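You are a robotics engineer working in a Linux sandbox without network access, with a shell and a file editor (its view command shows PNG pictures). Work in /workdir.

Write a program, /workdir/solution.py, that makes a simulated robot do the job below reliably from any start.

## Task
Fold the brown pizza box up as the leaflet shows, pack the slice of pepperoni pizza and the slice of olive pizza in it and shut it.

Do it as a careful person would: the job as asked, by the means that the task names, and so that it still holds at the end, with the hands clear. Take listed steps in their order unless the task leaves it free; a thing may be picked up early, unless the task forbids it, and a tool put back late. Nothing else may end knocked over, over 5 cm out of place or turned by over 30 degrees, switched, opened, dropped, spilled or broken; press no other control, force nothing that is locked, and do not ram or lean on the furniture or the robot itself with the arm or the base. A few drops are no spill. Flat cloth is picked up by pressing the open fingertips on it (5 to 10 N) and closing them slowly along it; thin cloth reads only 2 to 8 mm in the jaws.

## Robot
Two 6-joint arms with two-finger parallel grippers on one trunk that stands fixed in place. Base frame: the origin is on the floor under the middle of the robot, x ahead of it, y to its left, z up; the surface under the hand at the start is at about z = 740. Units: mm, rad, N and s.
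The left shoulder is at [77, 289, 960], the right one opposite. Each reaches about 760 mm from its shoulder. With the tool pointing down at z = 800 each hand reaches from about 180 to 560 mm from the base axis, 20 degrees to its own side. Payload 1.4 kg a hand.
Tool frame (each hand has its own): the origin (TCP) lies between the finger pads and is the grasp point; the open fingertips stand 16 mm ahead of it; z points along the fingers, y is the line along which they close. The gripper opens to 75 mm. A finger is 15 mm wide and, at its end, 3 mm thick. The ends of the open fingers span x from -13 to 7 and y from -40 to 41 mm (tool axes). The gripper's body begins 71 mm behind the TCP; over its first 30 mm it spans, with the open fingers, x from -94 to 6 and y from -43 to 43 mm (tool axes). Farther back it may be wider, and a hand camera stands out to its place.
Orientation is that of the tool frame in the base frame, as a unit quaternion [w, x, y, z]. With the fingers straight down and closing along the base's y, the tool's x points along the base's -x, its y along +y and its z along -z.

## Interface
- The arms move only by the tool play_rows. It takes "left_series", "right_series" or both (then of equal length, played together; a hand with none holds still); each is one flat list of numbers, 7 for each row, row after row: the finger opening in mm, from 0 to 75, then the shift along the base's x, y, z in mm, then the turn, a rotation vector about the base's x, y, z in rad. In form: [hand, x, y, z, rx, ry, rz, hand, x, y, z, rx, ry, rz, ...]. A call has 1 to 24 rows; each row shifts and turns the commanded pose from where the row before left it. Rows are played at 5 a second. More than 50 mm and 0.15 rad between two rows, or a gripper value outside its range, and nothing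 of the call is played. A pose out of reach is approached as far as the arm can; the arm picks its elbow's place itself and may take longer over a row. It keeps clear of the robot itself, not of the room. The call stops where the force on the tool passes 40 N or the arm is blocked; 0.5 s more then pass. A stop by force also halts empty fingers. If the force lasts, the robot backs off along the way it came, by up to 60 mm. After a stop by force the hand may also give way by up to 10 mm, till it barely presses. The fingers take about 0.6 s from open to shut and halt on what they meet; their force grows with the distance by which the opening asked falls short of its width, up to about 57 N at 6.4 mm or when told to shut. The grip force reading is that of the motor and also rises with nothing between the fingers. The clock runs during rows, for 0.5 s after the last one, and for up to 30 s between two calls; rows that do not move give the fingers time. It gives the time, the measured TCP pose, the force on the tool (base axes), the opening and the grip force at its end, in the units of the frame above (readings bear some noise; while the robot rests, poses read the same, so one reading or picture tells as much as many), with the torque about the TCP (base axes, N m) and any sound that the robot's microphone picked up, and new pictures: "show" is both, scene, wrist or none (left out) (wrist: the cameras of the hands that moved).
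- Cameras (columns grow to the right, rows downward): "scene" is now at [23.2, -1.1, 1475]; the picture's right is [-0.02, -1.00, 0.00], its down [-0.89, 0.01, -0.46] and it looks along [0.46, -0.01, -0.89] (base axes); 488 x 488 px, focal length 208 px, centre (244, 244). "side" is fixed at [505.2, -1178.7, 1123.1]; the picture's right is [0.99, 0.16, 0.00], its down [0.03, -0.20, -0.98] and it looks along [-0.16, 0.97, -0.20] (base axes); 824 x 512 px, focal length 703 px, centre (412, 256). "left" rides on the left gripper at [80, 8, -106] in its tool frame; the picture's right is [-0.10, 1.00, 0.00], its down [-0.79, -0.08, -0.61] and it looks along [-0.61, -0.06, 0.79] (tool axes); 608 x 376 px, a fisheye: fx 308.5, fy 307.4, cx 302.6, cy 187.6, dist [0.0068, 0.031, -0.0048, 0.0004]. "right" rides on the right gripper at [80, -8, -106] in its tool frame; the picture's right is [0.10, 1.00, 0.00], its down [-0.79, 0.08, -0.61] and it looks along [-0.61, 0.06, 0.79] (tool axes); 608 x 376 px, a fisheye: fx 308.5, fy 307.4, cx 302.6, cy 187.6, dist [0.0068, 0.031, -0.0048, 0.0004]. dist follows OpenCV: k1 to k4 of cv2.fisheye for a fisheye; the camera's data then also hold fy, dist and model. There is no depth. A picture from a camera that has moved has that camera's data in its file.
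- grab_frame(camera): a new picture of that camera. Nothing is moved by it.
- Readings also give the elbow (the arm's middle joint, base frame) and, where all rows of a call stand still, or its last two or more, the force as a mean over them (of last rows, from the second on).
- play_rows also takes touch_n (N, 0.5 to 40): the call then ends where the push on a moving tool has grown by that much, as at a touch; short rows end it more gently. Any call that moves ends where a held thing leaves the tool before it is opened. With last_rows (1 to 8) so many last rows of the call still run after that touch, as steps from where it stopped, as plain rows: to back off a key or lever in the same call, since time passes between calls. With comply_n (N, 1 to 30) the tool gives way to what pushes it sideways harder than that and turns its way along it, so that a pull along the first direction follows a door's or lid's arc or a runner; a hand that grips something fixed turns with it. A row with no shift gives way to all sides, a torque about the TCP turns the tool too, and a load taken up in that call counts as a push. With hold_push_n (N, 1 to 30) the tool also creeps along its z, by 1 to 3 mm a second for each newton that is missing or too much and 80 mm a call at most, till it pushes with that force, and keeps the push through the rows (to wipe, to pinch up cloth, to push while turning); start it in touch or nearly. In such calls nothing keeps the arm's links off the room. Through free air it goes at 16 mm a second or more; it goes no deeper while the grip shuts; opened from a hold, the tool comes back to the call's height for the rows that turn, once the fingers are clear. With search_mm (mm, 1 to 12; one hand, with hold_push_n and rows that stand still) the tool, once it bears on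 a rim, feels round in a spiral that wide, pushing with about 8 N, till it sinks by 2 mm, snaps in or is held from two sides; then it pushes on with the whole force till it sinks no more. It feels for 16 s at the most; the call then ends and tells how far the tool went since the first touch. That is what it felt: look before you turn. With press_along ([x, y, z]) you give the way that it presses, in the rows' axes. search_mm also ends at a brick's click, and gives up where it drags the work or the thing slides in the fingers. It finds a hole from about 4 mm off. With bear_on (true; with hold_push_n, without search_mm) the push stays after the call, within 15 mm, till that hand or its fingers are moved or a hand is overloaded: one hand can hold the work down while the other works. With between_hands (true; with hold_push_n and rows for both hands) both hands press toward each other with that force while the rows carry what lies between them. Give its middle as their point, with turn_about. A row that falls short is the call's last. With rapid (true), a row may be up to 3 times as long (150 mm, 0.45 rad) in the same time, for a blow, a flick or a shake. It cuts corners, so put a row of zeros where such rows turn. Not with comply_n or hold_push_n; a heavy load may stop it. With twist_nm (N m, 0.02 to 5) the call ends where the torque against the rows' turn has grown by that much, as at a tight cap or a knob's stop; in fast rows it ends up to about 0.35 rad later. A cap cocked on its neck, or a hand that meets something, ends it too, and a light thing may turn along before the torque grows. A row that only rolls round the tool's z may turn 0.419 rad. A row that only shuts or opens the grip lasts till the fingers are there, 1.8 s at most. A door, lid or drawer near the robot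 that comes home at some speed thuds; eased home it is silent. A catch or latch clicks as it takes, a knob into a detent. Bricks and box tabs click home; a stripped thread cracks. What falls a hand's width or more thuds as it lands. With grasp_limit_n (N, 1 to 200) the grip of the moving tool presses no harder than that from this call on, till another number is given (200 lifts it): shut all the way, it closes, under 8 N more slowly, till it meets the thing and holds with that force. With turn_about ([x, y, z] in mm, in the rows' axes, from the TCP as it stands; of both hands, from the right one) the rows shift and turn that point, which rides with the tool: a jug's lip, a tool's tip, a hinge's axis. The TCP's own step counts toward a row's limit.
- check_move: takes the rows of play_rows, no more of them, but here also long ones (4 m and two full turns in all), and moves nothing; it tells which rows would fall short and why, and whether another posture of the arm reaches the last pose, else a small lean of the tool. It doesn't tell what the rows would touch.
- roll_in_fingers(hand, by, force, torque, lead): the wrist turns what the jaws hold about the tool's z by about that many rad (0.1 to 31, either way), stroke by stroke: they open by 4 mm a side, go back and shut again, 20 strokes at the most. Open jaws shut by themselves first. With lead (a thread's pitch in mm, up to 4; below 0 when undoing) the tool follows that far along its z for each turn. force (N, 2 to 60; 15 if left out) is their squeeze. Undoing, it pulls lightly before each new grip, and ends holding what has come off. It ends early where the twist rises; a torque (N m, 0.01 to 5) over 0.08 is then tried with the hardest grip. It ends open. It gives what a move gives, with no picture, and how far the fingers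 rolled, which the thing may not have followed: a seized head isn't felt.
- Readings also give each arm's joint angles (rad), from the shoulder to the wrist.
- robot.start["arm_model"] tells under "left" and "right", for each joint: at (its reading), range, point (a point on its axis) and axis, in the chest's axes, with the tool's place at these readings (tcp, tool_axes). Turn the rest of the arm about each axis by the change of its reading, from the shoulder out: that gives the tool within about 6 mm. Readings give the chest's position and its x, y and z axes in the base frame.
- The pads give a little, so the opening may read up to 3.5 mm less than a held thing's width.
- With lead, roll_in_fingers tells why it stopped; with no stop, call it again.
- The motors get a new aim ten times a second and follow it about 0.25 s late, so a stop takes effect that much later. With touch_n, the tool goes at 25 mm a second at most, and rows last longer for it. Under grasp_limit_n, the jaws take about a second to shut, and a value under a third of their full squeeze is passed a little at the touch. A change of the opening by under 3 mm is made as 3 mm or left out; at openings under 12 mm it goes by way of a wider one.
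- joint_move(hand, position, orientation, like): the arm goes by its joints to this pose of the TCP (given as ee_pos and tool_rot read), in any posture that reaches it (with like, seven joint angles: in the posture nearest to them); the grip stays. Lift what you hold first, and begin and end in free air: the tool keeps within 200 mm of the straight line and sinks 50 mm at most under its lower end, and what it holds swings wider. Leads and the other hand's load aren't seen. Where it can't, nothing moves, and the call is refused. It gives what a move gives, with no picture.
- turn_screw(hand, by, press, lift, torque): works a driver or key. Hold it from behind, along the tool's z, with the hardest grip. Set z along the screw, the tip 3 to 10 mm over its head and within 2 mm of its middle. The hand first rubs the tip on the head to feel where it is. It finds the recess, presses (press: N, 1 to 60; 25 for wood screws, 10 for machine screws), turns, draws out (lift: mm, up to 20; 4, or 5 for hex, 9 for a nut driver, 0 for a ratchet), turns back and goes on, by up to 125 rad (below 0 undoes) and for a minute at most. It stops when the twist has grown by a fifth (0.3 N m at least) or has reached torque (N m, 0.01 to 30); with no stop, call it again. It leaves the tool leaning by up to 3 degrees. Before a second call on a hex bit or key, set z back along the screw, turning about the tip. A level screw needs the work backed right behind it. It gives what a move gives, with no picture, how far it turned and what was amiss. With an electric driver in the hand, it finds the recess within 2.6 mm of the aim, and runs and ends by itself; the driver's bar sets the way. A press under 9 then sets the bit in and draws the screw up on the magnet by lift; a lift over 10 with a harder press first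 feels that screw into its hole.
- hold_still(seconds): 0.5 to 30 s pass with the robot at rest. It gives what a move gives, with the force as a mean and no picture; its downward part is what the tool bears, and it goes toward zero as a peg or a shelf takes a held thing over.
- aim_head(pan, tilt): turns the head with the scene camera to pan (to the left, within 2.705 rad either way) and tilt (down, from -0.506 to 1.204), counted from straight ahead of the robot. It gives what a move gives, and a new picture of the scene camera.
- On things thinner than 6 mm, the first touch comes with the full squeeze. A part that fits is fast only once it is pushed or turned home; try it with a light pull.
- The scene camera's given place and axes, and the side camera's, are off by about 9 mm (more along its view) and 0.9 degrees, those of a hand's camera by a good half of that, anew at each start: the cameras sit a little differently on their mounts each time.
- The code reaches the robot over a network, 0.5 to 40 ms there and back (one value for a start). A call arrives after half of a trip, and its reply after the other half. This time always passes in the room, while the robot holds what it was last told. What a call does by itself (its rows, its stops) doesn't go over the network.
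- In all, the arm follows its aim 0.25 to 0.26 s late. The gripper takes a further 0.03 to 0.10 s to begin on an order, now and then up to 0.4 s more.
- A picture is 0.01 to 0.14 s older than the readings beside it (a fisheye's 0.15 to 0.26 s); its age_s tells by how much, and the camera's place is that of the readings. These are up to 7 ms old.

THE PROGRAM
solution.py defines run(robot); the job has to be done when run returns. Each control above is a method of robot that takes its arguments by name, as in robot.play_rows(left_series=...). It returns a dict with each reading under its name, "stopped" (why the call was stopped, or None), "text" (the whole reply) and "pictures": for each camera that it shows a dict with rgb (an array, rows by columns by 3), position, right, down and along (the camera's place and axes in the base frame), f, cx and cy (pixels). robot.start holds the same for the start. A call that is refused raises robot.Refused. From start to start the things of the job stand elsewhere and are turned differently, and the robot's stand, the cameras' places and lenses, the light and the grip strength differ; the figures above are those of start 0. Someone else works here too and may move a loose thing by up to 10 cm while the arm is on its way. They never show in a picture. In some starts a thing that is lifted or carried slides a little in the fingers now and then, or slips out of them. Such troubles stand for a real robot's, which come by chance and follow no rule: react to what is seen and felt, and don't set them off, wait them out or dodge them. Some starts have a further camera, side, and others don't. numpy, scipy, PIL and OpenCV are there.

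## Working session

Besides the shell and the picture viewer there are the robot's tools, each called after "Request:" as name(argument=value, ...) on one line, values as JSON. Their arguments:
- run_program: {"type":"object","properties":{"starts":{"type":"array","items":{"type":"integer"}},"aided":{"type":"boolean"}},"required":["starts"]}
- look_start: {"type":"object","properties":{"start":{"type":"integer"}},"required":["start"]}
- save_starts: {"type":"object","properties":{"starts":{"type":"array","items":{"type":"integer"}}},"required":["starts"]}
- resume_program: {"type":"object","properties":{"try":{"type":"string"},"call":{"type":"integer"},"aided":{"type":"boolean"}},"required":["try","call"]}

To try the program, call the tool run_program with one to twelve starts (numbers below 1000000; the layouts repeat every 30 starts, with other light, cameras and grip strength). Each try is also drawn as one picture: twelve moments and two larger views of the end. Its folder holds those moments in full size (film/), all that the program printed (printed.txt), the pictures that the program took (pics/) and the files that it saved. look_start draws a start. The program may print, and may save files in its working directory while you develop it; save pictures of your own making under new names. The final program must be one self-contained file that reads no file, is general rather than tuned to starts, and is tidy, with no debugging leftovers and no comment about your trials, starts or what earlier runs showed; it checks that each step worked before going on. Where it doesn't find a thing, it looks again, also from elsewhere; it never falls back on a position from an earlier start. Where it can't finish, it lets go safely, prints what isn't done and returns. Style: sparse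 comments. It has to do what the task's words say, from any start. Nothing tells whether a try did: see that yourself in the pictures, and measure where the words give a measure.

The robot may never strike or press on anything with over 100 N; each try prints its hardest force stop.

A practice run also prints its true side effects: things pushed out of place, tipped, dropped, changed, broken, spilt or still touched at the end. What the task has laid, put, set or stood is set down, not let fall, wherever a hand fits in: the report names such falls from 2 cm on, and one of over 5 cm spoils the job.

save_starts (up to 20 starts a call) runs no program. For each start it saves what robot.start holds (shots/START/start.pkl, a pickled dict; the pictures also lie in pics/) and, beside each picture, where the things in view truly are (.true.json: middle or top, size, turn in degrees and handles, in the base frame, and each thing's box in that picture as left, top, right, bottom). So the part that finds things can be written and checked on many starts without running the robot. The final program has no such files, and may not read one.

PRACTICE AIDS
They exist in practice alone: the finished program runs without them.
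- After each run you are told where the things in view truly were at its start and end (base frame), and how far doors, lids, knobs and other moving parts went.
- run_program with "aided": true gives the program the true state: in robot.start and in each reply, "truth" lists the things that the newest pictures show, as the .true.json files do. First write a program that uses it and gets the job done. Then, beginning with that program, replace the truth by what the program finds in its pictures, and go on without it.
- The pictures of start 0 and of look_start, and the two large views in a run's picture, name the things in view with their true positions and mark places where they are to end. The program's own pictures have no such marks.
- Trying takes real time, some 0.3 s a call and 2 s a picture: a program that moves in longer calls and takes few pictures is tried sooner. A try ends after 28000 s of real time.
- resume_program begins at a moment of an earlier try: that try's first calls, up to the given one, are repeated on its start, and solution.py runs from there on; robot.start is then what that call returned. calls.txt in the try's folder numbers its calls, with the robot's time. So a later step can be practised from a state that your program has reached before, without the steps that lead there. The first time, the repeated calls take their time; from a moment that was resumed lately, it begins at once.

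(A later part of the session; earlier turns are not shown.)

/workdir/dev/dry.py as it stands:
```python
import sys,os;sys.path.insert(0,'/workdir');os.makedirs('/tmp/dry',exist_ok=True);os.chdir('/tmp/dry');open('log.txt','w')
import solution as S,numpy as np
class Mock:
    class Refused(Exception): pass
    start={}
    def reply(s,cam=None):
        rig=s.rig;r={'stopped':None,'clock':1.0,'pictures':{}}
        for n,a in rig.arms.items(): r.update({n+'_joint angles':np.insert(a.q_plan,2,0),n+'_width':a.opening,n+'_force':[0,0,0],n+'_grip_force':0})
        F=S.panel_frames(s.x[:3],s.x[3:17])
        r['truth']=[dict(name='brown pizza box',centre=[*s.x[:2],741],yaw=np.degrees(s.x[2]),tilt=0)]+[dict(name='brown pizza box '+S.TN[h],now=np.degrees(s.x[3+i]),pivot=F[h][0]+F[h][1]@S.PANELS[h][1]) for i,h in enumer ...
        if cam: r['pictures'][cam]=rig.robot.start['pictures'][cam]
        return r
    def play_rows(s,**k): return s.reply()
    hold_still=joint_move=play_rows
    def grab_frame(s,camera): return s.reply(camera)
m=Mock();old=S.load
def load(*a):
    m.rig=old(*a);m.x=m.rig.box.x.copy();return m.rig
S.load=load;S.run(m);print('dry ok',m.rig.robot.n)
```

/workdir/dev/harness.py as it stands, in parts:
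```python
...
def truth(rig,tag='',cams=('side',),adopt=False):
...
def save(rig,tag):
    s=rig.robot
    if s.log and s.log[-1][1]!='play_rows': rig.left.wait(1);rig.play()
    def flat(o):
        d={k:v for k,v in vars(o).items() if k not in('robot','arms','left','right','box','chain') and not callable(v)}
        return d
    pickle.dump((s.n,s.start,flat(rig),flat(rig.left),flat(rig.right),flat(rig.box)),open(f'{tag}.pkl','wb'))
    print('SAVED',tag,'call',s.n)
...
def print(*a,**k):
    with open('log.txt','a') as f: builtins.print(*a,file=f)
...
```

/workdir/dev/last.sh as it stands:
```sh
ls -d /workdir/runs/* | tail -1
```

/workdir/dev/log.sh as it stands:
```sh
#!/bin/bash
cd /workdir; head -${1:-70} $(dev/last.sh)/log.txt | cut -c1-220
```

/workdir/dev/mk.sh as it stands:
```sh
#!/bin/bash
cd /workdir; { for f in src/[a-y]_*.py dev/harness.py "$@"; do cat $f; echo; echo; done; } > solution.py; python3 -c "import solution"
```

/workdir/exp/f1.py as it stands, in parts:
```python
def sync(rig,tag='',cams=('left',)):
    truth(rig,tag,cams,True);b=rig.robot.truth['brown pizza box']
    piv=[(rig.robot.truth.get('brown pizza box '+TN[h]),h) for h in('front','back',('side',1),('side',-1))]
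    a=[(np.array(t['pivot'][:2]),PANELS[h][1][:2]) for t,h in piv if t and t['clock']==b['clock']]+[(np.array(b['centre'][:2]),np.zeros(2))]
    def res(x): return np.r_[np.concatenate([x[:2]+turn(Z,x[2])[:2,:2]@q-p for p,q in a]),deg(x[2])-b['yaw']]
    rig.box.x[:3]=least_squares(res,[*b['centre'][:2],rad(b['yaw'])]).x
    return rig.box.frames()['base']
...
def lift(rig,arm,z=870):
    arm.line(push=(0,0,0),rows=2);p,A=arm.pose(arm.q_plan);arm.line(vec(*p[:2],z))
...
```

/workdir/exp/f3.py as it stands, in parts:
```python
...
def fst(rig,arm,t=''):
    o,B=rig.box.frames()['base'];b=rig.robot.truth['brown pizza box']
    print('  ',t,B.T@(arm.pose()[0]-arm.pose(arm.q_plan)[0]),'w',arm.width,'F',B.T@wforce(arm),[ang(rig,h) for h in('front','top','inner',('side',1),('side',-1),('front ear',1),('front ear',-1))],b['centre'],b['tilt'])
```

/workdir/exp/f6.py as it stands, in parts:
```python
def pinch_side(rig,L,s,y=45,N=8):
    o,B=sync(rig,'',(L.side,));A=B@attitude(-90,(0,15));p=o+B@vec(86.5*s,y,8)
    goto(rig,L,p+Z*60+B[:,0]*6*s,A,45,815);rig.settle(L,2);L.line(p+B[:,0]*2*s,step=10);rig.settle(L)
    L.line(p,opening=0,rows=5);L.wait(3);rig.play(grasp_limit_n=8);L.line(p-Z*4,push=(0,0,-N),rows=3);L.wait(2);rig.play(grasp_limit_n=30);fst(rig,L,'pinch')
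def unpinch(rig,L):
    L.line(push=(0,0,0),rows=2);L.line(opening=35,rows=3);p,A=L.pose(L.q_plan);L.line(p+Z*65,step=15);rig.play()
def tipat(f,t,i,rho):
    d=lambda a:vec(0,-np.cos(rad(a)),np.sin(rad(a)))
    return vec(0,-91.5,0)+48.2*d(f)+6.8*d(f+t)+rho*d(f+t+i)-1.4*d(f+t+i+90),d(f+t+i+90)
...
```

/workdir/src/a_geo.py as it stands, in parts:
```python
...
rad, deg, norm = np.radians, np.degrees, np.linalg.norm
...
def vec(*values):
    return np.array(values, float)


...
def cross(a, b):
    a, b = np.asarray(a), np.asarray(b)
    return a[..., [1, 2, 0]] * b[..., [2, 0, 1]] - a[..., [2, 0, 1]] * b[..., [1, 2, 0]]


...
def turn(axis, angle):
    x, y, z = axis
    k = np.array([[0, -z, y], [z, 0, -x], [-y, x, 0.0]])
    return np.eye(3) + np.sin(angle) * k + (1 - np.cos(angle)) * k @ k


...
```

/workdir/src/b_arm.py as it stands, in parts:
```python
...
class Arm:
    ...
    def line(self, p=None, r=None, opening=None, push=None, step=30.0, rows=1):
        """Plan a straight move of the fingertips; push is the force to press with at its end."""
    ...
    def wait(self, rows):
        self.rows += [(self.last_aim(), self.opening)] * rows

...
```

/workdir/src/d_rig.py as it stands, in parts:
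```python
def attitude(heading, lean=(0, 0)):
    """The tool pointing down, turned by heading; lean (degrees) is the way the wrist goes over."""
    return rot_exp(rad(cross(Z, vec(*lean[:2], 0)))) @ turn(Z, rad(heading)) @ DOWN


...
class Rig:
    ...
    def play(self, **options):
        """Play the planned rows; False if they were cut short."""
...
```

```bash
cd /workdir && cat dev/harness.py exp/f1.py exp/f2.py exp/f3.py exp/f4.py; ls runs/045_start22 runs/045_start22/film runs/045_start22/pics | head -60
```

```text
import pickle,time,os
class Spy:
    KNOWN=('stopped','text','clock','truth','pictures','taken','chest','head pan','left_','right_','left joints allow','right joints allow','stops so far')
    strict=True
    def __init__(s,robot,n=0):
        s.r=robot;s.start=robot.start;s.Refused=robot.Refused;s.n=n;s.log=[];s.truth={};s.clock=0;s.fresh=set();s.t0=time.time();s.note(robot.start)
    def note(s,r):
        s.clock=r.get('clock',s.clock);s.last=r
        for t in r.get('truth',[]): s.truth[t['name']]=dict(t,clock=s.clock)
    def __getattr__(s,name):
        f=getattr(s.r,name)
        def g(**kw):
            try: r=f(**kw)
            except s.Refused as e:
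                print('  [refused]',name,e);raise
            s.n+=1;s.note(r)
            if r.get('stopped'): print(f'  [{s.n} stopped]',r['stopped'][:95],'of',[len(v)//7 for k,v in kw.items() if 'series' in k],r['left_ee_pos'],r['right_ee_pos'])
            for k in r:
                if not k.startswith(s.KNOWN): print(f'  [{s.n}]',k,str(r[k])[:200])
            s.log.append((s.n,name,kw,{k:v for k,v in r.items() if k not in('pictures','text')}))
            if s.strict and ('held thing' not in (r.get('stopped') or 'held thing') or any('out of reach' in k for k in r)): raise RuntimeError('abort')
            return r
        return g
TN={'front':'front wall','top':'wall top','inner':'inner wall','back':'back wall','lid':'lid','flap':'lid flap'}
for _s,_n in((1,'right'),(-1,'left')):
    TN.update({('side',_s):_n+' side',('front ear',_s):_n+' front ear',('back ear',_s):_n+' back ear',('wing',_s):_n+' lid wing'})
def short(n): return n if isinstance(n,str) else ''.join(w[0] for w in n[0].split())+('+' if n[1]>0 else '-')
def truth(rig,tag='',cams=('side',),adopt=False):
    s=rig.robot
    for c in cams:
        try: r=s.grab_frame(camera=c)
        except s.Refused: continue
        os.makedirs('v',exist_ok=True);cv2.imwrite(f'v/{s.n:04d}_{c}_{tag}.png',r['pictures'][c]['rgb'][...,::-1])
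    o=f'T {s.n} {s.clock:.0f}s {tag}:'
    b=s.truth.get('brown pizza box')
    if b and b['clock']==s.clock:
        o+=f" box {b['centre']} {b['yaw']} t{b['tilt']}"
    for h in HINGES:
        t=s.truth.get('brown pizza box '+TN[h])
        if t and t['clock']==s.clock:
            if abs(t['now'])>.5: o+=f" {short(h)}={t['now']:.0f}"
            if adopt: rig.box.expect(h,t['now'],1)
        else: o+=f' {short(h)}?'
    print(o)
def draw(rig,view,tag=''):
    if not hasattr(view,'edges'): return
    I=view.rgb[...,::-1].copy()
    for u,g in zip(view.edges['pixel'],view.good): cv2.circle(I,(int(round(u[0])),int(round(u[1]))),1,(0,255,0) if g else (0,0,255),-1)
    os.makedirs('d',exist_ok=True);cv2.imwrite(f'd/{rig.robot.n:04d}_{view.name}{tag}.png',I)
def save(rig,tag):
    s=rig.robot
    if s.log and s.log[-1][1]!='play_rows': rig.left.wait(1);rig.play()
    def flat(o):
        d={k:v for k,v in vars(o).items() if k not in('robot','arms','left','right','box','chain') and not callable(v)}
        return d
    pickle.dump((s.n,s.start,flat(rig),flat(rig.left),flat(rig.right),flat(rig.box)),open(f'{tag}.pkl','wb'))
    print('SAVED',tag,'call',s.n)
def load(robot,path,cls):
    n,start,a,l,r,b=pickle.load(open('/workdir/runs/'+path+'.pkl','rb'))
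    s=Spy(robot,n);s.start=start;rig=cls(s)
    for o,d in((rig,a),(rig.left,l),(rig.right,r),(rig.box,b)): vars(o).update(d)
    for a in rig.arms.values(): a.push=np.r_[a.push,0,0,0][:6]
    return rig
np.set_printoptions(precision=1,suppress=True,linewidth=200)
import builtins
def print(*a,**k):
    with open('log.txt','a') as f: builtins.print(*a,file=f)
def rep(rig,a,tag=''):
    o,B=rig.box.frames()['base'];p,r=a.pose();z=-(B.T@r)[:,2]
    print('  ',a.side[0],tag,B.T@(p-o),'plan',B.T@(a.pose(a.q_plan)[0]-o),'lean',deg(np.arcsin(z[:2])),'F',B.T@a.force,'w',a.width,rig.robot.last.get(a.side+'_grip_force'))
def ang(rig,h):
    live=lambda h:(lambda t:t if t and t['clock']==rig.robot.clock else None)(rig.robot.truth.get('brown pizza box '+TN[h]))
    if live(h): return live(h)['now']
    e=h[0]=='side' and (live(('front ear',h[1])) or live(('back ear',h[1])))
    if e:
        a=np.array(e['axis']);a*=np.sign(a[2]);return round(float(deg(np.arctan2(a[2],h[1]*a@rig.box.frames()['base'][1][:,0]))))
def wforce(a):
    J=a.chain.torques(a.q,np.eye(6))[:3];tau=(a.q_told-a.q)*STIFFNESS;w=1/(a.dead_band(a.q)*STIFFNESS)
    return np.linalg.lstsq(J.T*w[:,None],tau*w,rcond=None)[0]
def sync(rig,tag='',cams=('left',)):
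    truth(rig,tag,cams,True);b=rig.robot.truth['brown pizza box']
    piv=[(rig.robot.truth.get('brown pizza box '+TN[h]),h) for h in('front','back',('side',1),('side',-1))]
    a=[(np.array(t['pivot'][:2]),PANELS[h][1][:2]) for t,h in piv if t and t['clock']==b['clock']]+[(np.array(b['centre'][:2]),np.zeros(2))]
    def res(x): return np.r_[np.concatenate([x[:2]+turn(Z,x[2])[:2,:2]@q-p for p,q in a]),deg(x[2])-b['yaw']]
    rig.box.x[:3]=least_squares(res,[*b['centre'][:2],rad(b['yaw'])]).x
    return rig.box.frames()['base']
class Pin:
    pitch=0
    def __init__(s,rig,arm,H,along=0,flip=None):
        s.rig,s.arm,s.H=rig,arm,H
        p,r=rig.box.frames()[PANELS[H][0]];s.u=r@PANELS[H][2];s.u[2]=0;s.u=unit(s.u);s.e=cross(s.u,Z)
        s.c=p+r@PANELS[H][1]+along*s.e;s.c[2]=TABLE
        h=np.arctan2(s.e[1],s.e[0]);az=np.arctan2(*(s.c-arm.chain.foot)[1::-1])
        if flip is None: flip=abs(wrap(h-az))>np.pi/2
        s.h=deg(h)+180*flip
    def pose(s,lean,w,a,z):
        A=attitude(s.h,s.u*lean)@turn(Y,-rad(s.pitch));z=z+6*abs(np.sin(rad(s.pitch)));y=A[:,1]*np.sign(A[:,1]@s.u)
        return s.c-a*s.u+z*Z+y*(w/2+1.25),A,-y*(w/2+1.25)
    def put(s,lean,w,a,z=CARD,wc=None,N=0,M=0,share=1,inw=0,**k):
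        p,A,arm=s.pose(lean,w,a,z)
        s.arm.line(p,A,w if wc is None else wc,push=np.r_[-N*Z-inw*s.u,cross(arm*share,-N*Z)+M*s.e],**k)
    def now(s):
        L=s.arm;p,r=L.pose();y=r[:,1]*np.sign(r[:,1]@s.u);F=np.array([s.u,Z])
        return F@(p-y*(L.width/2+1.25)-s.c),F@(p+y*(L.width/2+1.25)-s.c),deg(np.arcsin(-r[:,2]@s.u))
    def st(s,t):
        L=s.arm;a,b_,l=s.now();b=s.rig.robot.truth['brown pizza box']
        print('  ',t,'pin',a,'out',b_,f'lean {l:.1f} w',L.width,'g',s.rig.robot.last.get(L.side+'_grip_force'),'F',-np.array([s.u,Z])@L.force,'ang',ang(s.rig,s.H),b['centre'],b['yaw'],b['tilt'])
def goto(rig,arm,p,A,w=None,high=825):
    p0,r0=arm.pose(arm.q_plan)
    if p0[2]<high: arm.line(vec(*p0[:2],high),push=(0,0,0))
    rig.travel(arm,vec(*p[:2],max(high,p[2])),A,w);arm.line(p,A)
def drag(rig,arm,place,at=(0,0),h=0):
    o,B=sync(rig,'drag',(arm.side,));at=vec(*at,0)
    goto(rig,arm,o+B@at+Z*15,B@attitude(h),75);arm.line(o+B@at+Z*2,step=6);arm.line(push=(0,0,-3));arm.wait(1)
    B1=turn(Z,rad(place[2]));goal=vec(*place[:2],o[2])+B1@at+Z*2;d=goal-o-B@at
    arm.line(goal,B1@attitude(h),push=unit(d)*1.2-3*Z,step=12);arm.wait(2);arm.line(push=(0,0,0));arm.line(goal+Z*70);rig.play();sync(rig,'dragged',(arm.side,))
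def raise_panel(rig,arm,H,L,top,along=0,N=23,flip=None,amax=42):
    P=Pin(rig,arm,H,along,flip)
    goto(rig,arm,*P.pose(5,75,20,70)[:2],75);rig.play()
    for k in range(8):
        sync(rig,'stroke',(arm.side,));th=ang(rig,H)
        if th>.62*(top-16)-7: break
        P=Pin(rig,arm,H,along,flip);c,sn=np.cos(rad(th)),np.sin(rad(th))
        if th<3:
            a=71-L;l0=5.5
            P.put(l0,75,a,60);P.put(l0,75,a,16);rig.settle(arm)
            P.put(l0,75,a,7,step=6);P.put(l0,75,a,5,N=N*.8,share=0,rows=3)
            for i in range(1,8): P.put(l0-i*.5,max(75-3*i,68),a-min(i,2),wc=75-3*i,N=N*.8,share=0);arm.wait(1)
            rig.play(grasp_limit_n=9);P.st('light')
            if arm.width>56:
                w=arm.width;a=w+1-L
                P.put(0,w,a,wc=w-9,N=N,inw=2);arm.wait(3)
                for l in range(-2,-19,-2): P.put(l,w,a,wc=w-9,N=N,M=min(270,-l*25),inw=3)
                rig.play(grasp_limit_n=16);P.st('rolled')
        else:
            a=min(69-L*c,amax)
            P.put(1,75,a,60);P.put(1,75,a,14);rig.settle(arm)
            w=a+L*c;P.put(1,75,a,3,step=6);P.put(0,75,a,N=N,rows=3)
            if th<50:
                P.put(-2,w,a,wc=w-8,N=N);arm.wait(3);rig.play(grasp_limit_n=8);P.st('touch')
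                a=np.clip(arm.width+.5-L*c,a-5,a+5);h=L*sn
                for t in rad(np.arange(th+5,140,5)):
                    x,z=a+L*np.cos(t),L*np.sin(t);d=np.hypot(x,z);l=deg(np.arctan2(z,x)-np.arcsin(min(1,h/d)));w=np.sqrt(d*d-h*h)
                    P.put(-l,w-1,a,wc=w-5,N=N,M=min(270,l*25),inw=3)
                    if l>31: break
                rig.play();P.st(('stuck',round(deg(t)),round(w)));t0=deg(t)
            else: t0=th+10;l=0
            if t0-l>36:
                for t in rad(np.r_[np.arange(t0+8,top,8),top]):
                    x,z=a+L*np.cos(t),L*np.sin(t);l=min(33,l+8)
                    if deg(t)<90+l: w=x*np.cos(rad(l))+z*np.sin(rad(l))
                    else:
                        r=min(.65*L,a*np.sin(rad(33))/np.sin(t-rad(33)));x,z=a+r*np.cos(t)+2*np.sin(t),r*np.sin(t)-2*np.cos(t)-1.4
                        if r<19: break
                        l=deg(np.arctan2(z,x));w=np.hypot(x,z)-2
                    P.put(-l,w,a,N=N,M=270,inw=3)
                arm.wait(2);rig.play(grasp_limit_n=14);P.st(('swept',round(deg(t)),round(w)))
                P.put(-15,min(75,a+L*.55),a,N=12,rows=5)
        p,A=arm.pose(arm.q_plan);arm.line(opening=min(75,max(arm.width,arm.opening)+6),rows=1);arm.wait(1);arm.line(push=(0,0,0),rows=2);arm.line(p-A[:,2]*15+Z*10);P.put(0,arm.opening,a,75);rig.play()


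def hold(rig,arm,at,h,lean,N=12):
    o,B=rig.box.frames()['base'];A=B@attitude(h,lean);p=o+B@vec(*at,0)
    goto(rig,arm,p+Z*20,A,0);arm.line(p+Z*4,step=6);arm.line(push=(0,0,-N),rows=2);rig.play(grasp_limit_n=10)
def lift(rig,arm,z=870):
    arm.line(push=(0,0,0),rows=2);p,A=arm.pose(arm.q_plan);arm.line(vec(*p[:2],z))
def ear(rig,arm,H,h,lean=(0,0),top=160,d=16,rho=32):
    o,B=rig.box.frames()['base'];A=B@attitude(h,lean);x=rig.box.x[3:17].copy();i=HINGES.index(H);_,pt,out,_=PANELS[H]
    def tip(t,back=0):
        x[i]=rad(t);p,r=panel_frames(rig.box.x[:3],x)[H];n=-r[:,2]
        c=p+r@(vec(133*H[1],pt[1],0)+out*rho)+n*(1.4+back+(6+.44*d)*abs(n@A[:,0])+(2.5+.2*d)*abs(n@A[:,1]))
        return c+A@vec(.44*d,0,d),-n
    t0=rig.box.angle(H);p,n=tip(t0,9)
    goto(rig,arm,p+Z*30,A,0);rig.settle(arm);arm.line(p)
    for t in np.linspace(t0,top,14): p,n=tip(t);arm.line(p,push=n*1.5)
    arm.wait(2);rig.play();truth(rig,'ear',(arm.side,));rep(rig,arm)
    arm.line(push=(0,0,0));arm.line(tip(top-30)[0]);arm.line(tip(top-60)[0]);lift(rig,arm,820);rig.play();sync(rig,'ear',(arm.side,))
FINGER_EDGES=unit(np.array([[x,y,-1] for x in(0,-.88) for y in(.25,-.25)]))
def margin(rig,arm,P,R,W,F,blocks=(),near=None):
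    """P (v,n,3) world"""
    q,room=arm.solve(P,R);qc=q+arm.chain.torques(q,F)/STIFFNESS
    m=np.minimum(room,np.minimum(qc-arm.chain.low,arm.chain.high-qc).min(-1)-.04).min(-1)*150
    ok=m>0
    if ok.any():
        told,true=arm.chain.balls(qc[ok],W[ok]),arm.balls(q[ok],W[ok])
        g=np.min([gap(told[...,:-3,:],Chain.RADII[:-3],TRUNK)-10,gap(true,Chain.RADII,rig.things.values())-10,gap(true[...,4:,:],Chain.RADII[4:],[TOP,*blocks])*3],0)
        m[ok]=np.minimum(m[ok],g.min(-1))
        if near is not None:
            g=np.minimum(gap_between(told[:,:,None],near[0]).min((1,2))-15,gap_between(true[:,:,None],near[1]).min((1,2))-5);m[ok]=np.minimum(m[ok],g)
    return m,q,qc
def ear_path(rig,H,top,h0,h1,lean,ts,rho=46):
    x=rig.box.x[3:17].copy();i=HINGES.index(H);par,pt,out,_=PANELS[H];p0,r0=rig.box.frames()[par];o=[]
    for t in ts:
        r=r0@turn(cross(out,Z),rad(t));m=r[:,2];A=attitude(h0+(h1-h0)*t/top,lean)
        for _ in range(2):
            n=unit((r0@turn(cross(out,Z),rad(max(t,15))))[:,2]*vec(1,1,0))
            e=FINGER_EDGES@A.T;k=(e@n).argmax();A=turn(unit(cross(n,e[k])),max(0,np.arcsin(e[k]@n)+rad(np.interp(t,[45,120],[3,-8]))))@A
        p=p0+r0@vec(99.5*H[1],pt[1],0)+r@out*rho-m*(1.4+6*abs(m@A[:,0])+2.5*abs(m@A[:,1]))
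        o.append((p,A,0,np.r_[m*1.4*np.clip((t-ts[0]-10)/16,0,1),0,0,0]))
    out=rig.box.frames()['base'][1][:,0]*H[1];o.insert(0,(o[0][0]+Z*70+out*16,*o[0][1:]))
    return [np.array(v,float) for v in zip(*o)]
def ear2(rig,H,top):
    o,B=rig.box.frames()['base'];t0=rig.box.angle(H)-12;blocks=card_blocks(rig.box.frames());C=[]
    for arm in rig.arms.values():
        d=o+B@PANELS[H][1]-arm.chain.foot;az=deg(np.arctan2(d[1],d[0]));u=unit(d[:2])
        V=[(round(az+a),round(az+b),B[:2,1]*arm.sign*l) for a in range(-100,101,25) for b in range(-100,101,25) if abs(a-b)<=100 for l in(0,16,32)]
        T=[np.array(v) for v in zip(*[ear_path(rig,H,top,*v,np.linspace(t0,top,6)) for v in V])]
        m,q,qc=margin(rig,arm,*T,blocks);tilt=deg(np.arccos(-T[1][...,2,2])).mean(1)
        C+=[(min(m[k],25)-tilt[k]-abs(V[k][0]-V[k][1])/20,m[k],arm,V[k],q[k],qc[k]) for k in np.nonzero(m>0)[0]]
    C.sort(key=lambda c:-c[0])
    for sc,m,arm,v,q,qc in C[:40]:
        oth=rig.other(arm);near=arm.chain.balls(qc,0.),arm.balls(q,0.)
        S=[vec(x,y,2) for x in(-60,0,60) for y in(-175,-60,0,60,170,240) if abs(x)<50 or abs(y)>100];Hs=[]
        for s_ in S:
            d=o+B@s_-oth.chain.foot;az=deg(np.arctan2(d[1],d[0]))
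            for h in(-60,0,60):
                for l in[(0,0)]+[l*vec(np.cos(a),np.sin(a)) for l in(18,36) for a in np.arange(8)*np.pi/4]: Hs.append((o+B@s_,attitude(az+h,l),norm(s_-PANELS[H][1])/10+norm(l)/3))
        P,R,cost=[np.array(x) for x in zip(*Hs)];n=len(P)
        hm,_,_=margin(rig,oth,P[:,None],R[:,None],np.zeros((n,1)),np.tile(vec(0,0,-20,0,0,0),(n,1,1)),blocks,near)
        if hm.max()>5: break
    else: raise Failed('no ear plan')
    k=np.where(hm>5,np.minimum(hm,25)-cost,-1e3).argmax();print('ear',H,len(C),arm.side,round(m),v,'holder',B.T@(P[k]-o),round(hm[k]))
    park(rig,arm);rig.play()
    goto(rig,oth,P[k]+Z*18,R[k],0);oth.line(P[k]+Z*2,step=6);oth.line(push=(0,0,-20),rows=3);rig.play(grasp_limit_n=10)
    P,R,W,F=ear_path(rig,H,top,*v,np.linspace(t0,top,18))
    out=B[:,0]*H[1];goto(rig,arm,P[0],R[0],0,815);P,R,F=P[1:],R[1:],F[1:];arm.line(P[0]+out*6,step=10);rig.settle(arm,2.5)
    for i,(p,r,f) in enumerate(zip(P,R,F)):
        arm.line(p,r,push=f)
        if i in(3,6,10,17): arm.wait(1);rig.play();truth(rig,'',(arm.side,)) if i==3 else 0;print('   ',ang(rig,H),ang(rig,PANELS[H][0]),B.T@(arm.pose()[0]-p),rig.robot.truth['brown pizza box']['centre'])
    for i in(15,13,11,9): arm.line(P[i],R[i],push=(0,0,0))
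    lift(rig,arm,830);rig.play();lift(rig,oth,830);rig.play();sync(rig,'ear',(arm.side,))
def park(rig,arm):
    p0,r0=arm.pose(arm.q_plan)
    if p0[2]<825: lift(rig,arm,825)
    rig.travel(arm,vec(340,arm.sign*380,900),DOWN)
def stroke(rig,arm,H,L,th,lmax=31,N=23,along=0,flip=None):
    P=Pin(rig,arm,H,along,flip);c,sn=np.cos(rad(th)),np.sin(rad(th))
    a=min(70-L*c,42);l0=5.5 if th<3 else 1
    goto(rig,arm,*P.pose(l0,75,a,60)[:2],75,790);P.put(l0,75,a,16,step=15);rig.settle(arm)
    P.put(l0,75,a,7,step=6);P.put(l0,75,a,5 if th<3 else 3,N=N*.8,share=0,rows=3)
    for i in range(1,8): P.put(l0*(1-i/11),max(75-3*i,68),a-min(i,2),wc=75-3*i,N=N*.8,share=0);arm.wait(1)
    rig.play(grasp_limit_n=9);P.st('light')
    a=arm.width+1-L*c;h=L*sn;w=arm.width
    P.put(0,w,a,wc=w-9,N=N,inw=2);arm.wait(3)
    for t in rad(np.arange(th+3,140,3)):
        x,z=a+L*np.cos(t),L*np.sin(t);d=np.hypot(x,z);l=deg(np.arctan2(z,x)-np.arcsin(min(1,h/d)));w=np.sqrt(d*d-h*h)
        P.put(-l,w-1,a,wc=w-8,N=N,M=min(270,l*15),inw=3)
        if l>lmax: break
    rig.play(grasp_limit_n=16);P.st(('stuck',round(deg(t)),round(w)));truth(rig,'',(arm.side,))
    p,A=arm.pose(arm.q_plan);arm.line(opening=75,rows=3);arm.wait(1);arm.line(push=(0,0,0),rows=2);arm.line(p-A[:,2]*15+Z*10);P.put(0,arm.opening,a,65);rig.play()
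    sync(rig,'',(arm.side,))
def chain(f,b,rho):
    w=lambda a:vec(0,-np.cos(rad(a)),np.sin(rad(a)))
    return vec(0,-91.5,0)+48.2*w(f)+6.8*w(f+b/2)+rho*w(f+b)-1.4*w(f+b+90),w(f+b+90)
def fst(rig,arm,t=''):
    o,B=rig.box.frames()['base'];b=rig.robot.truth['brown pizza box']
    print('  ',t,B.T@(arm.pose()[0]-arm.pose(arm.q_plan)[0]),'w',arm.width,'F',B.T@wforce(arm),[ang(rig,h) for h in('front','top','inner',('side',1),('side',-1),('front ear',1),('front ear',-1))],b['centre'],b['tilt'])
def crease(rig,arm,H,L,top,along=0,N=23,flip=None,amax=44,flex=0,pitch=0,tries=6):
    for k in range(tries):
        sync(rig,'stroke',(arm.side,));th=ang(rig,H)
        if th is None: th=rig.box.angle(H)
        if th>.62*(top-flex-16)-7: break
        P=Pin(rig,arm,H,along,flip);P.pitch=pitch;c,sn=np.cos(rad(th)),np.sin(rad(th))
        a=min(70-L*c,amax);l0=5.5 if th<3 else 1;l=0;t0=th
        if k==0: goto(rig,arm,*P.pose(l0,75,a,62)[:2],75,805)
        else: P.put(l0,75,a,62)
        P.put(l0,75,a,16,step=10);rig.settle(arm)
        P.put(l0,75,a,7,step=6);P.put(l0,75,a,5 if th<3 else 3,N=N*.8,share=0,rows=3)
        if th<45:
            w=a+L*c
            for i,wc in enumerate(np.arange(72,w-17,-3)): P.put(l0*max(.4,1-i/11),max(wc,w-2),a-min(i+1,2),wc=wc,N=N*.8,share=0);arm.wait(1 if wc<w+4 else 0)
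            rig.play(grasp_limit_n=9);P.st('light')
            w=arm.width;a=np.clip(w+1-L*c,a-10,a+5);h=L*sn
            P.put(0,w,a,wc=w-9,N=N,inw=2);arm.wait(3)
            for t in rad(np.arange(th+3,140,3)):
                x,z=a+L*np.cos(t),L*np.sin(t);d=np.hypot(x,z);l=deg(np.arctan2(z,x)-np.arcsin(min(1,h/d)));w=np.sqrt(d*d-h*h)
                P.put(-l,w-1,a,wc=w-8,N=N,M=min(270,l*15),inw=3)
                if l>31: break
            rig.play(grasp_limit_n=16);P.st(('stuck',round(deg(t)),round(w)));t0=deg(t)
        if t0-l>36:
            for t in rad(np.r_[np.arange(t0+8,top,8),top]):
                r=min(.62*L,a*np.sin(rad(33))/np.sin(max(t,1.6)-rad(33)));x,z=a+r*np.cos(t)+2*np.sin(t),r*np.sin(t)-2*np.cos(t)-1.4
                l=min(33,l+8,deg(np.arctan2(z,x)) if deg(t)>115 else 33)
                w=max(np.hypot(x,z)-2 if deg(t)>115 else 0,(a+L*np.cos(t))*np.cos(rad(l))+L*np.sin(t)*np.sin(rad(l)))
                P.put(-l,min(w,75),a,N=N,M=np.interp(deg(t),[100,160],[250,-60]),inw=3)
            arm.wait(2);rig.play(grasp_limit_n=14);P.st(('swept',round(deg(t)),round(w)));truth(rig,'',(arm.side,))
            P.put(-25,a+5,a,N=15,M=100,rows=3);P.put(-12,72,a,N=12,rows=3)
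        p,A=arm.pose(arm.q_plan);arm.line(opening=75,rows=3);arm.line(push=(0,0,0),rows=2);arm.line(p-A[:,2]*15+Z*10);P.put(0,75,a,66,step=15);rig.play()
runs/045_start22:
bent.pkl
calls.txt
film
film.png
log.txt
pics
pinch.pkl
printed.txt
solution.py
up.pkl
v

runs/045_start22/film:
00_0s.png
01_32s.png
02_54s.png
03_79s.png
04_108s.png
05_138s.png
06_163s.png
07_208s.png
08_258s.png
09_325s.png
10_402s.png
11_472s.png

runs/045_start22/pics:
287_left.json
287_left.png
298_left.json
298_left.png
312_left.json
312_left.png
313_right.json
313_right.png
323_right.json
323_right.png
326_right.json
326_right.png
332_left.json
332_left.png
333_right.json
333_right.png
340_left.json
340_left.png
341_right.json
341_right.png
```

View /workdir/runs/045_start22/film.png

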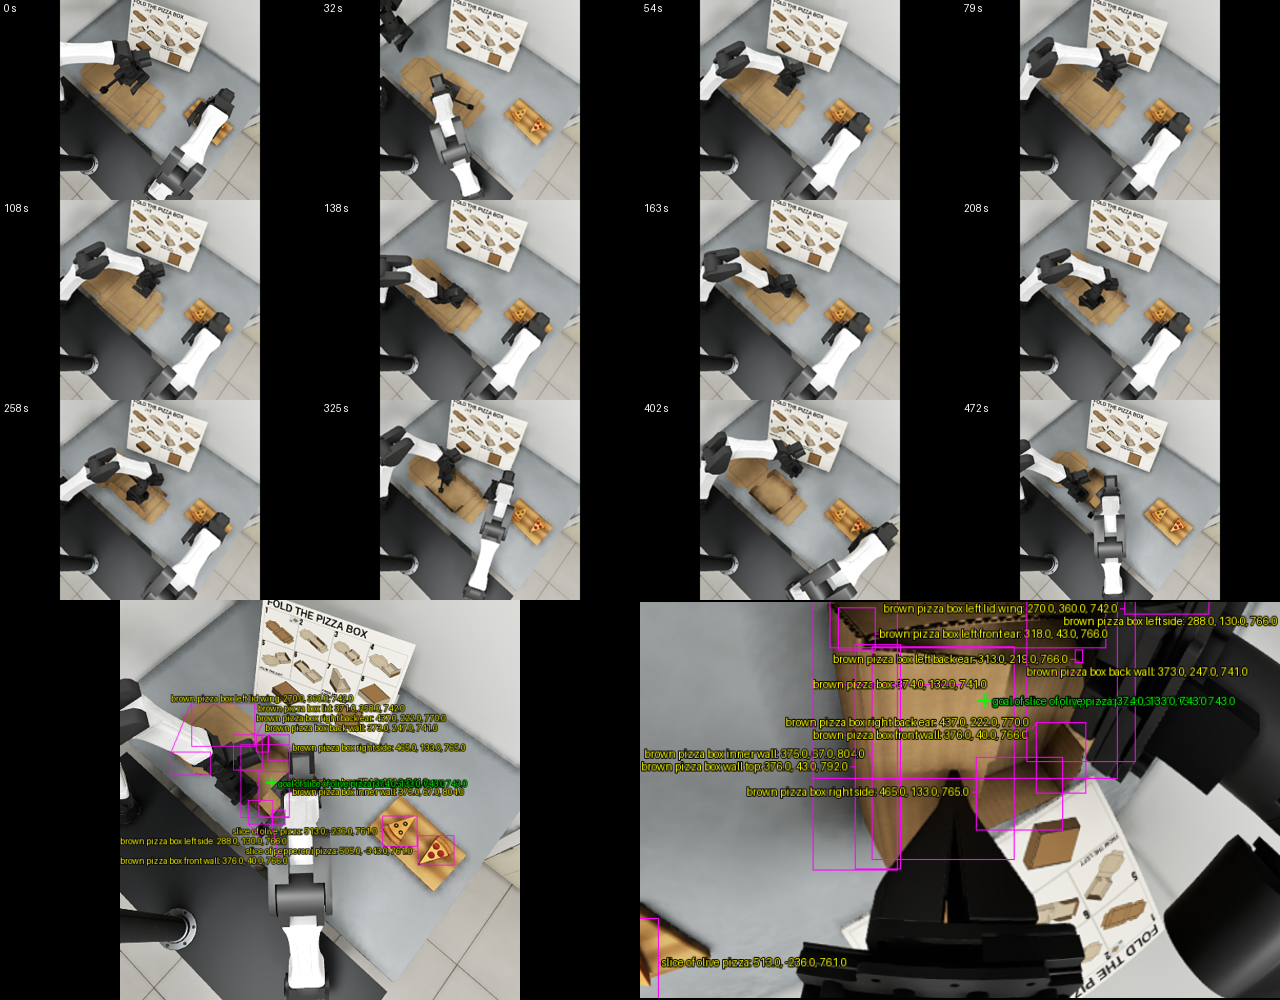

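```bash
cd /workdir
cat > exp/e30.py <<'E'
def run(robot):
    rig=load(robot,'045_start22/up',Rig);L,R=rig.left,rig.right;x=-20;pitch=15
    o,B=sync(rig,'',('right',));W=lambda p:o+B@(p+X*x)
    def putB(t,i,rho,l,F,gapA=0,w=None,sq=0,rows=2):
        p,n=tipat(90.5,t,i,rho);c=vec(0,np.cos(rad(l)),np.sin(rad(l)));p=p-c*2.5*(n@c>0)
        if w is None: w=max((p[1]+92.9+gapA)/c[1],8.4)
        f=n*F if np.isscalar(F) else vec(*F)
        R.line(W(p-c*w/2),B@attitude(0,(0,-l))@turn(Y,-rad(pitch)),w-sq,push=np.r_[B@f,B@cross(c*w/2,f)],rows=rows)
    putB(10,7,33,32,3.5,w=48,rows=8);R.wait(1);rig.play(grasp_limit_n=25);fst(rig,R,'open')
    for t in(15,25,35,45):
        L.line(push=B@vec(0,-3,-20));putB(t,13,32,38,5,w=48);R.wait(1);rig.play();fst(rig,R,t)
    putB(46,16,32,38,(0,0,-7),gapA=0,rows=4);L.line(push=B@vec(0,0,-10),rows=4);R.wait(1);rig.play();fst(rig,R,'hold');truth(rig,'',('right','left'))
    unpinch(rig,L);fst(rig,R,'released');save(rig,'free')
    pinch_side(rig,L,1);fst(rig,R,'far');o,B=sync(rig,'',('right','left'));save(rig,'far')
    for b in(70,80,90,100):
        putB(b-14,14,32,np.interp(b,[60,100],[38,30]),4);R.wait(1);rig.play();fst(rig,R,b)
    truth(rig,'',('right','left'));save(rig,'b100')
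E
dev/mk.sh exp/f[1-6].py exp/e30.py && python3 dev/dry.py 2>&1 | tail -5
```

```text
dry ok 317
```

Request:
resume_program(try="045_start22", call=292, aided=true)

```text
start 22: the program ran to its end; ended at 497 s after 31 calls; force stops 0; side effects: pizza box inner is still touched; pizza box right side is still touched; picture: runs/046_start22/film.png
truly, at the start (base frame, mm): brown pizza box middle [331.0, 124.0, 741.0], turned 3.0 degrees; slice of pepperoni pizza middle [505.0, -343.0, 761.0], turned -105.0 degrees; brown pizza box inside top [330.0, 125.0, 743.0], turned 3.0 degrees; slice of olive pizza middle [513.0, -236.0, 761.0], turned 77.0 degrees; brown pizza box front wall middle [336.0, 8.0, 741.0], turned to -0.0 degrees (shut 90.0, open 0.0); brown pizza box left side middle [220.0, 119.0, 741.0], turned to 0.0 degrees (shut 90.0, open 0.0); brown pizza box wall top middle [337.0, -19.0, 741.0], turned to -0.0 degrees (shut 90.0, open 0.0); brown pizza box left front ear middle [225.0, 1.0, 741.0], turned to -0.0 degrees (shut 90.0, open 0.0); brown pizza box right side middle [441.0, 129.0, 741.0], turned to 0.0 degrees (shut 90.0, open 0.0); wooden serving board middle [509.0, -290.0, 746.0], turned -5.0 degrees; brown pizza box inner wall middle [338.0, -46.0, 741.0], turned to 0.0 degrees (shut 90.0, open 0.0); brown pizza box back wall middle [325.0, 239.0, 741.0], turned to -0.0 degrees (shut 90.0, open 0.0); brown pizza box right front ear middle [446.0, 11.0, 741.0], turned to -0.0 degrees (shut 90.0, open 0.0); brown pizza box left back ear middle [215.0, 234.0, 741.0], turned to 0.0 degrees (shut 90.0, open 0.0); brown pizza box right back ear middle [436.0, 244.0, 741.0], turned to 0.0 degrees (shut 90.0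, open 0.0); brown pizza box lid middle [320.0, 350.0, 741.0], turned to 0.0 degrees (shut 90.0, open 0.0)
truly, at the end (base frame, mm): brown pizza box middle [375.0, 131.0, 741.0], turned 0.0 degrees; slice of pepperoni pizza middle [505.0, -343.0, 761.0], turned -105.0 degrees; brown pizza box inside top [375.0, 133.0, 743.0], turned 0.0 degrees; slice of olive pizza middle [513.0, -236.0, 761.0], turned 77.0 degrees; brown pizza box wall top middle [376.0, 44.0, 789.0], turned to 95.9 degrees (shut 90.0, open 0.0); brown pizza box front wall middle [376.0, 40.0, 766.0], turned to 90.5 degrees (shut 90.0, open 0.0); brown pizza box inner wall middle [376.0, 69.0, 781.0], turned to 12.5 degrees (shut 90.0, open 0.0); brown pizza box left front ear middle [319.0, 43.0, 766.0], turned to 91.0 degrees (shut 90.0, open 0.0); brown pizza box right side middle [462.0, 132.0, 766.0], turned to 90.0 degrees (shut 90.0, open 0.0); brown pizza box right back ear middle [434.0, 222.0, 765.0], turned to 86.8 degrees (shut 90.0, open 0.0); brown pizza box right front ear middle [433.0, 44.0, 766.0], turned to 90.0 degrees (shut 90.0, open 0.0); brown pizza box left side middle [289.0, 131.0, 766.0], turned to 90.0 degrees (shut 90.0, open 0.0); brown pizza box back wall middle [375.0, 247.0, 741.0], turned to 0.0 degrees (shut 90.0, open 0.0); brown pizza box left back ear middle [315.0, 220.0, 765.0], turned to 89.0 degrees (shut 90.0, open 0.0); brown pizza box right lid wing middle [474.0, 362.0, 742.0], turned to 0.1 degrees (shut 90.0, open 0.0); brown pizza box lid middle [374.0, 358.0, 741.0], turned to -0.0 degrees (shut 90.0, open 0.0)
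truly, parts that move: brown pizza box front wall turns from 90 (shut) to 0 (open) degrees: -0 at the start, -0 to 90.8 on the way, 90.5 at the end; brown pizza box left side turns from 90 (shut) to 0 (open) degrees: 0 at the start, 0 to 90 on the way, 90 at the end; brown pizza box wall top turns from 90 (shut) to 0 (open) degrees: -0 at the start, -0 to 95.9 on the way, 95.9 at the end; brown pizza box left front ear turns from 90 (shut) to 0 (open) degrees: -0 at the start, -0 to 93.8 on the way, 91 at the end; brown pizza box right side turns from 90 (shut) to 0 (open) degrees: 0 at the start, 0 to 91.3 on the way, 90 at the end; brown pizza box inner wall turns from 90 (shut) to 0 (open) degrees: 0 at the start, 0 to 14.9 on the way, 12.5 at the end; brown pizza box back wall turns from 90 (shut) to 0 (open) degrees: -0 at the start, -0.4 to 0.1 on the way, 0 at the end; brown pizza box right front ear turns from 90 (shut) to 0 (open) degrees: -0 at the start, -0 to 99.1 on the way, 90 at the end
```

```bash
cd /workdir && dev/log.sh
```

```text
T 293 466s : box [374.0, 132.0, 741.0] 1.0 t0 front=89 top=10 inner=6 flap? s+=78 fe+=89 be+=87 w+? s-=89 fe-=90 be-=89
   open [-1.9  4.6  5.7] w 48.5 F [-0.4 -0.2  2.6] [90.5, 11.2, 7.7, 78.5, 89.4, 91.6, 90.0] [374.0, 132.0, 741.0] 0
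   15 [-4.  -0.3 -1.7] w 48.2 F [-0.1  2.1  0.9] [90.6, 15.2, 10.1, 78.5, 89.4, 92.3, 90.1] [374.0, 132.0, 741.0] 0
   25 [-2.9 -2.4 -1.3] w 48.2 F [ 1.4  7.1 -7.7] [90.7, 21.3, 12.5, 78.5, 89.4, 93.3, 91.8] [374.0, 132.0, 741.0] 0
   35 [-2.3 -1.9 -1.6] w 48.5 F [ 1.1  5.3 -6.6] [90.7, 33.6, 12.5, 78.5, 89.4, 95.5, 92.5] [374.0, 132.0, 741.0] 0
   45 [-2.7 -4.6 -3.2] w 48.5 F [ 1.3  6.  -8.5] [90.8, 42.7, 13.4, 79.4, 89.4, 97.5, 93.8] [374.0, 132.0, 741.0] 0
   hold [-2.  -5.1 -5.1] w 43.2 F [  1.2   3.4 -11.2] [90.5, 49.2, 14.9, 80.7, 89.4, 98.6, 90.0] [374.0, 132.0, 741.0] 0
T 301 475s : box [374.0, 132.0, 741.0] 1.0 t0 front=90 top=49 inner=15 flap? s+=81 fe+=99 be+=87 w+? s-=89 fe-=90 be-=89
   released [-2.4 -5.1 -6.3] w 43.2 F [  1.    2.7 -10.2] [90.5, 51.5, 14.7, 81.0, 87.6, 99.1, 90.2] [375.0, 131.0, 741.0] 0
SAVED free call 302
T 303 477s : box [375.0, 131.0, 741.0] 1.0 t0 front=90 top=52 inner=15 flap? s+=81 fe+=99 be+=87 w+? s-=88 fe-=90 be-=89
   pinch [-1.2 -0.9  1.1] w 2.4 F [  0.3  -0.7 -13. ] [89.9, 55.3, 13.5, 90.0, 87.6, 89.6, 90.0] [375.0, 131.0, 741.0] 0
   far [-2.3 -5.3 -7.6] w 43.2 F [ 0.7  1.9 -9. ] [89.9, 55.3, 13.5, 90.0, 87.6, 89.6, 90.0] [375.0, 131.0, 741.0] 0
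T 315 492s : box [375.0, 131.0, 741.0] 0.0 t0 front=90 top=55 inner=14 flap? s+=90 fe+=90 be+=87 s-=88 fe-=90 be-=89 w-?
SAVED far call 316
   70 [-2.  -5.6 -3.9] w 46.1 F [ 0.3  3.1 -6.3] [90.6, 60.7, 12.5, 90.0, 87.6, 90.1, 91.2] [375.0, 131.0, 741.0] 0
   80 [-1.6 -6.  -3.1] w 46.3 F [ 0.2  2.8 -8.6] [90.6, 71.3, 12.5, 90.0, 88.1, 90.1, 91.6] [375.0, 131.0, 741.0] 0
   90 [-2.3 -6.7 -3.6] w 46.3 F [ 0.5  2.6 -9.3] [90.5, 84.5, 12.5, 90.0, 88.9, 90.0, 91.5] [375.0, 131.0, 741.0] 0
   100 [-1.6 -7.7 -2.3] w 46.3 F [ 0.5  2.1 -9.3] [90.5, 94.9, 12.5, 90.0, 89.9, 90.0, 91.1] [375.0, 131.0, 741.0] 0
T 322 497s : box [375.0, 131.0, 741.0] 0.0 t0 front=90 top=95 inner=12 flap? s+=90 fe+=90 be+=87 s-=90 fe-=91 be-=89 w-?
SAVED b100 call 323
```

```bash
cd /workdir
cat > exp/e31.py <<'E'
def run(robot):
    rig=load(robot,'046_start22/b100',Rig);L,R=rig.left,rig.right;x=-20;pitch=15
    o,B=sync(rig,'',('right',));W=lambda p:o+B@(p+X*x)
    def putB(t,i,rho,l,F,gapA=0,w=None,sq=0,rows=2):
        p,n=tipat(90.5,t,i,rho);c=vec(0,np.cos(rad(l)),np.sin(rad(l)));p=p-c*2.5*(n@c>0)
        if w is None: w=max((p[1]+92.9+gapA)/c[1],8.4)
        f=n*F if np.isscalar(F) else vec(*F)
        R.line(W(p-c*w/2),B@attitude(0,(0,-l))@turn(Y,-rad(pitch)),w-sq,push=np.r_[B@f,B@cross(c*w/2,f)],rows=rows)
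    for b in range(110,181,10):
        putB(92,b-92,np.interp(b,[100,170],[32,28]),np.interp(b,[100,170],[30,0]),(0,np.interp(b,[100,180],[2,5]),np.interp(b,[100,180],[-4,-1])));R.wait(1);rig.play(grasp_limit_n=25);fst(rig,R,b)
    for sq in(3,6,9):
        putB(90,90,28,0,(0,4,-1),sq=sq);R.wait(3);rig.play();fst(rig,R,sq);print(rig.robot.last['right_grip_force'])
    truth(rig,'',('right','left'));save(rig,'sq')
    R.line(opening=35,push=(0,0,0),rows=4);R.wait(2);rig.play();fst(rig,R,'open');lift(rig,R,830);rig.play();unpinch(rig,L);truth(rig,'',('right','left'));save(rig,'latched')
E
dev/mk.sh exp/f[1-6].py exp/e31.py && python3 dev/dry.py 2>&1 | tail -5
```

```text
dry ok 344
```

Request:
resume_program(try="046_start22", call=323, aided=true)

```text
start 22: the program ran to its end; ended at 522 s after 23 calls; force stops 0; side effects: none; picture: runs/047_start22/film.png
truly, at the start (base frame, mm): brown pizza box middle [331.0, 124.0, 741.0], turned 3.0 degrees; slice of pepperoni pizza middle [505.0, -343.0, 761.0], turned -105.0 degrees; brown pizza box inside top [330.0, 125.0, 743.0], turned 3.0 degrees; slice of olive pizza middle [513.0, -236.0, 761.0], turned 77.0 degrees; brown pizza box front wall middle [336.0, 8.0, 741.0], turned to -0.0 degrees (shut 90.0, open 0.0); brown pizza box left side middle [220.0, 119.0, 741.0], turned to 0.0 degrees (shut 90.0, open 0.0); brown pizza box wall top middle [337.0, -19.0, 741.0], turned to -0.0 degrees (shut 90.0, open 0.0); brown pizza box left front ear middle [225.0, 1.0, 741.0], turned to -0.0 degrees (shut 90.0, open 0.0); brown pizza box right side middle [441.0, 129.0, 741.0], turned to 0.0 degrees (shut 90.0, open 0.0); wooden serving board middle [509.0, -290.0, 746.0], turned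 -5.0 degrees; brown pizza box inner wall middle [338.0, -46.0, 741.0], turned to 0.0 degrees (shut 90.0, open 0.0); brown pizza box back wall middle [325.0, 239.0, 741.0], turned to -0.0 degrees (shut 90.0, open 0.0); brown pizza box right front ear middle [446.0, 11.0, 741.0], turned to -0.0 degrees (shut 90.0, open 0.0); brown pizza box left back ear middle [215.0, 234.0, 741.0], turned to 0.0 degrees (shut 90.0, open 0.0); brown pizza box right back ear middle [436.0, 244.0, 741.0], turned to 0.0 degrees (shut 90.0, open 0.0); brown pizza box lid middle [320.0, 350.0, 741.0], turned to 0.0 degrees (shut 90.0, open 0.0)
truly, at the end (base frame, mm): brown pizza box middle [381.0, 135.0, 742.0], turned 1.0 degrees; slice of pepperoni pizza middle [505.0, -343.0, 761.0], turned -105.0 degrees; brown pizza box inside top [381.0, 137.0, 743.0], turned 1.0 degrees; slice of olive pizza middle [513.0, -236.0, 761.0], turned 77.0 degrees; brown pizza box inner wall middle [382.0, 35.0, 800.0], turned to 34.0 degrees (shut 90.0, open 0.0); brown pizza box wall top middle [382.0, 15.0, 783.0], turned to 57.4 degrees (shut 90.0, open 0.0); brown pizza box left front ear middle [318.0, 41.0, 771.0], turned to 80.5 degrees (shut 90.0, open 0.0); brown pizza box front wall middle [382.0, 28.0, 761.0], turned to 51.9 degrees (shut 90.0, open 0.0); brown pizza box right side middle [471.0, 136.0, 765.0], turned to 80.8 degrees (shut 90.0, open 0.0); brown pizza box right back ear middle [443.0, 225.0, 769.0], turned to 86.7 degrees (shut 90.0, open 0.0); brown pizza box right front ear middle [444.0, 43.0, 770.0], turned to 80.3 degrees (shut 90.0, open 0.0); brown pizza box left side middle [289.0, 134.0, 765.0], turned to 77.3 degrees (shut 90.0, open 0.0); brown pizza box back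 wall middle [379.0, 251.0, 742.0], turned to -0.1 degrees (shut 90.0, open 0.0); brown pizza box left back ear middle [314.0, 223.0, 771.0], turned to 88.9 degrees (shut 90.0, open 0.0); pizza box leaflet middle [706.0, 201.0, 873.0], turned -72.0 degrees; brown pizza box right lid wing middle [479.0, 366.0, 742.0], turned to 0.2 degrees (shut 90.0, open 0.0)
truly, parts that move: brown pizza box front wall turns from 90 (shut) to 0 (open) degrees: -0 at the start, -0 to 90.8 on the way, 51.9 at the end; brown pizza box left side turns from 90 (shut) to 0 (open) degrees: 0 at the start, 0 to 90.1 on the way, 77.3 at the end; brown pizza box wall top turns from 90 (shut) to 0 (open) degrees: -0 at the start, -0 to 98.4 on the way, 57.4 at the end; brown pizza box left front ear turns from 90 (shut) to 0 (open) degrees: -0 at the start, -0 to 93.8 on the way, 80.5 at the end; brown pizza box right side turns from 90 (shut) to 0 (open) degrees: 0 at the start, 0 to 90.4 on the way, 80.8 at the end; brown pizza box inner wall turns from 90 (shut) to 0 (open) degrees: 0 at the start, 0 to 61 on the way, 34 at the end; brown pizza box back wall turns from 90 (shut) to 0 (open) degrees: -0 at the start, -0.1 to -0 on the way, -0.1 at the end; brown pizza box right front ear turns from 90 (shut) to 0 (open) degrees: -0 at the start, -0 to 99.1 on the way, 80.3 at the end
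```

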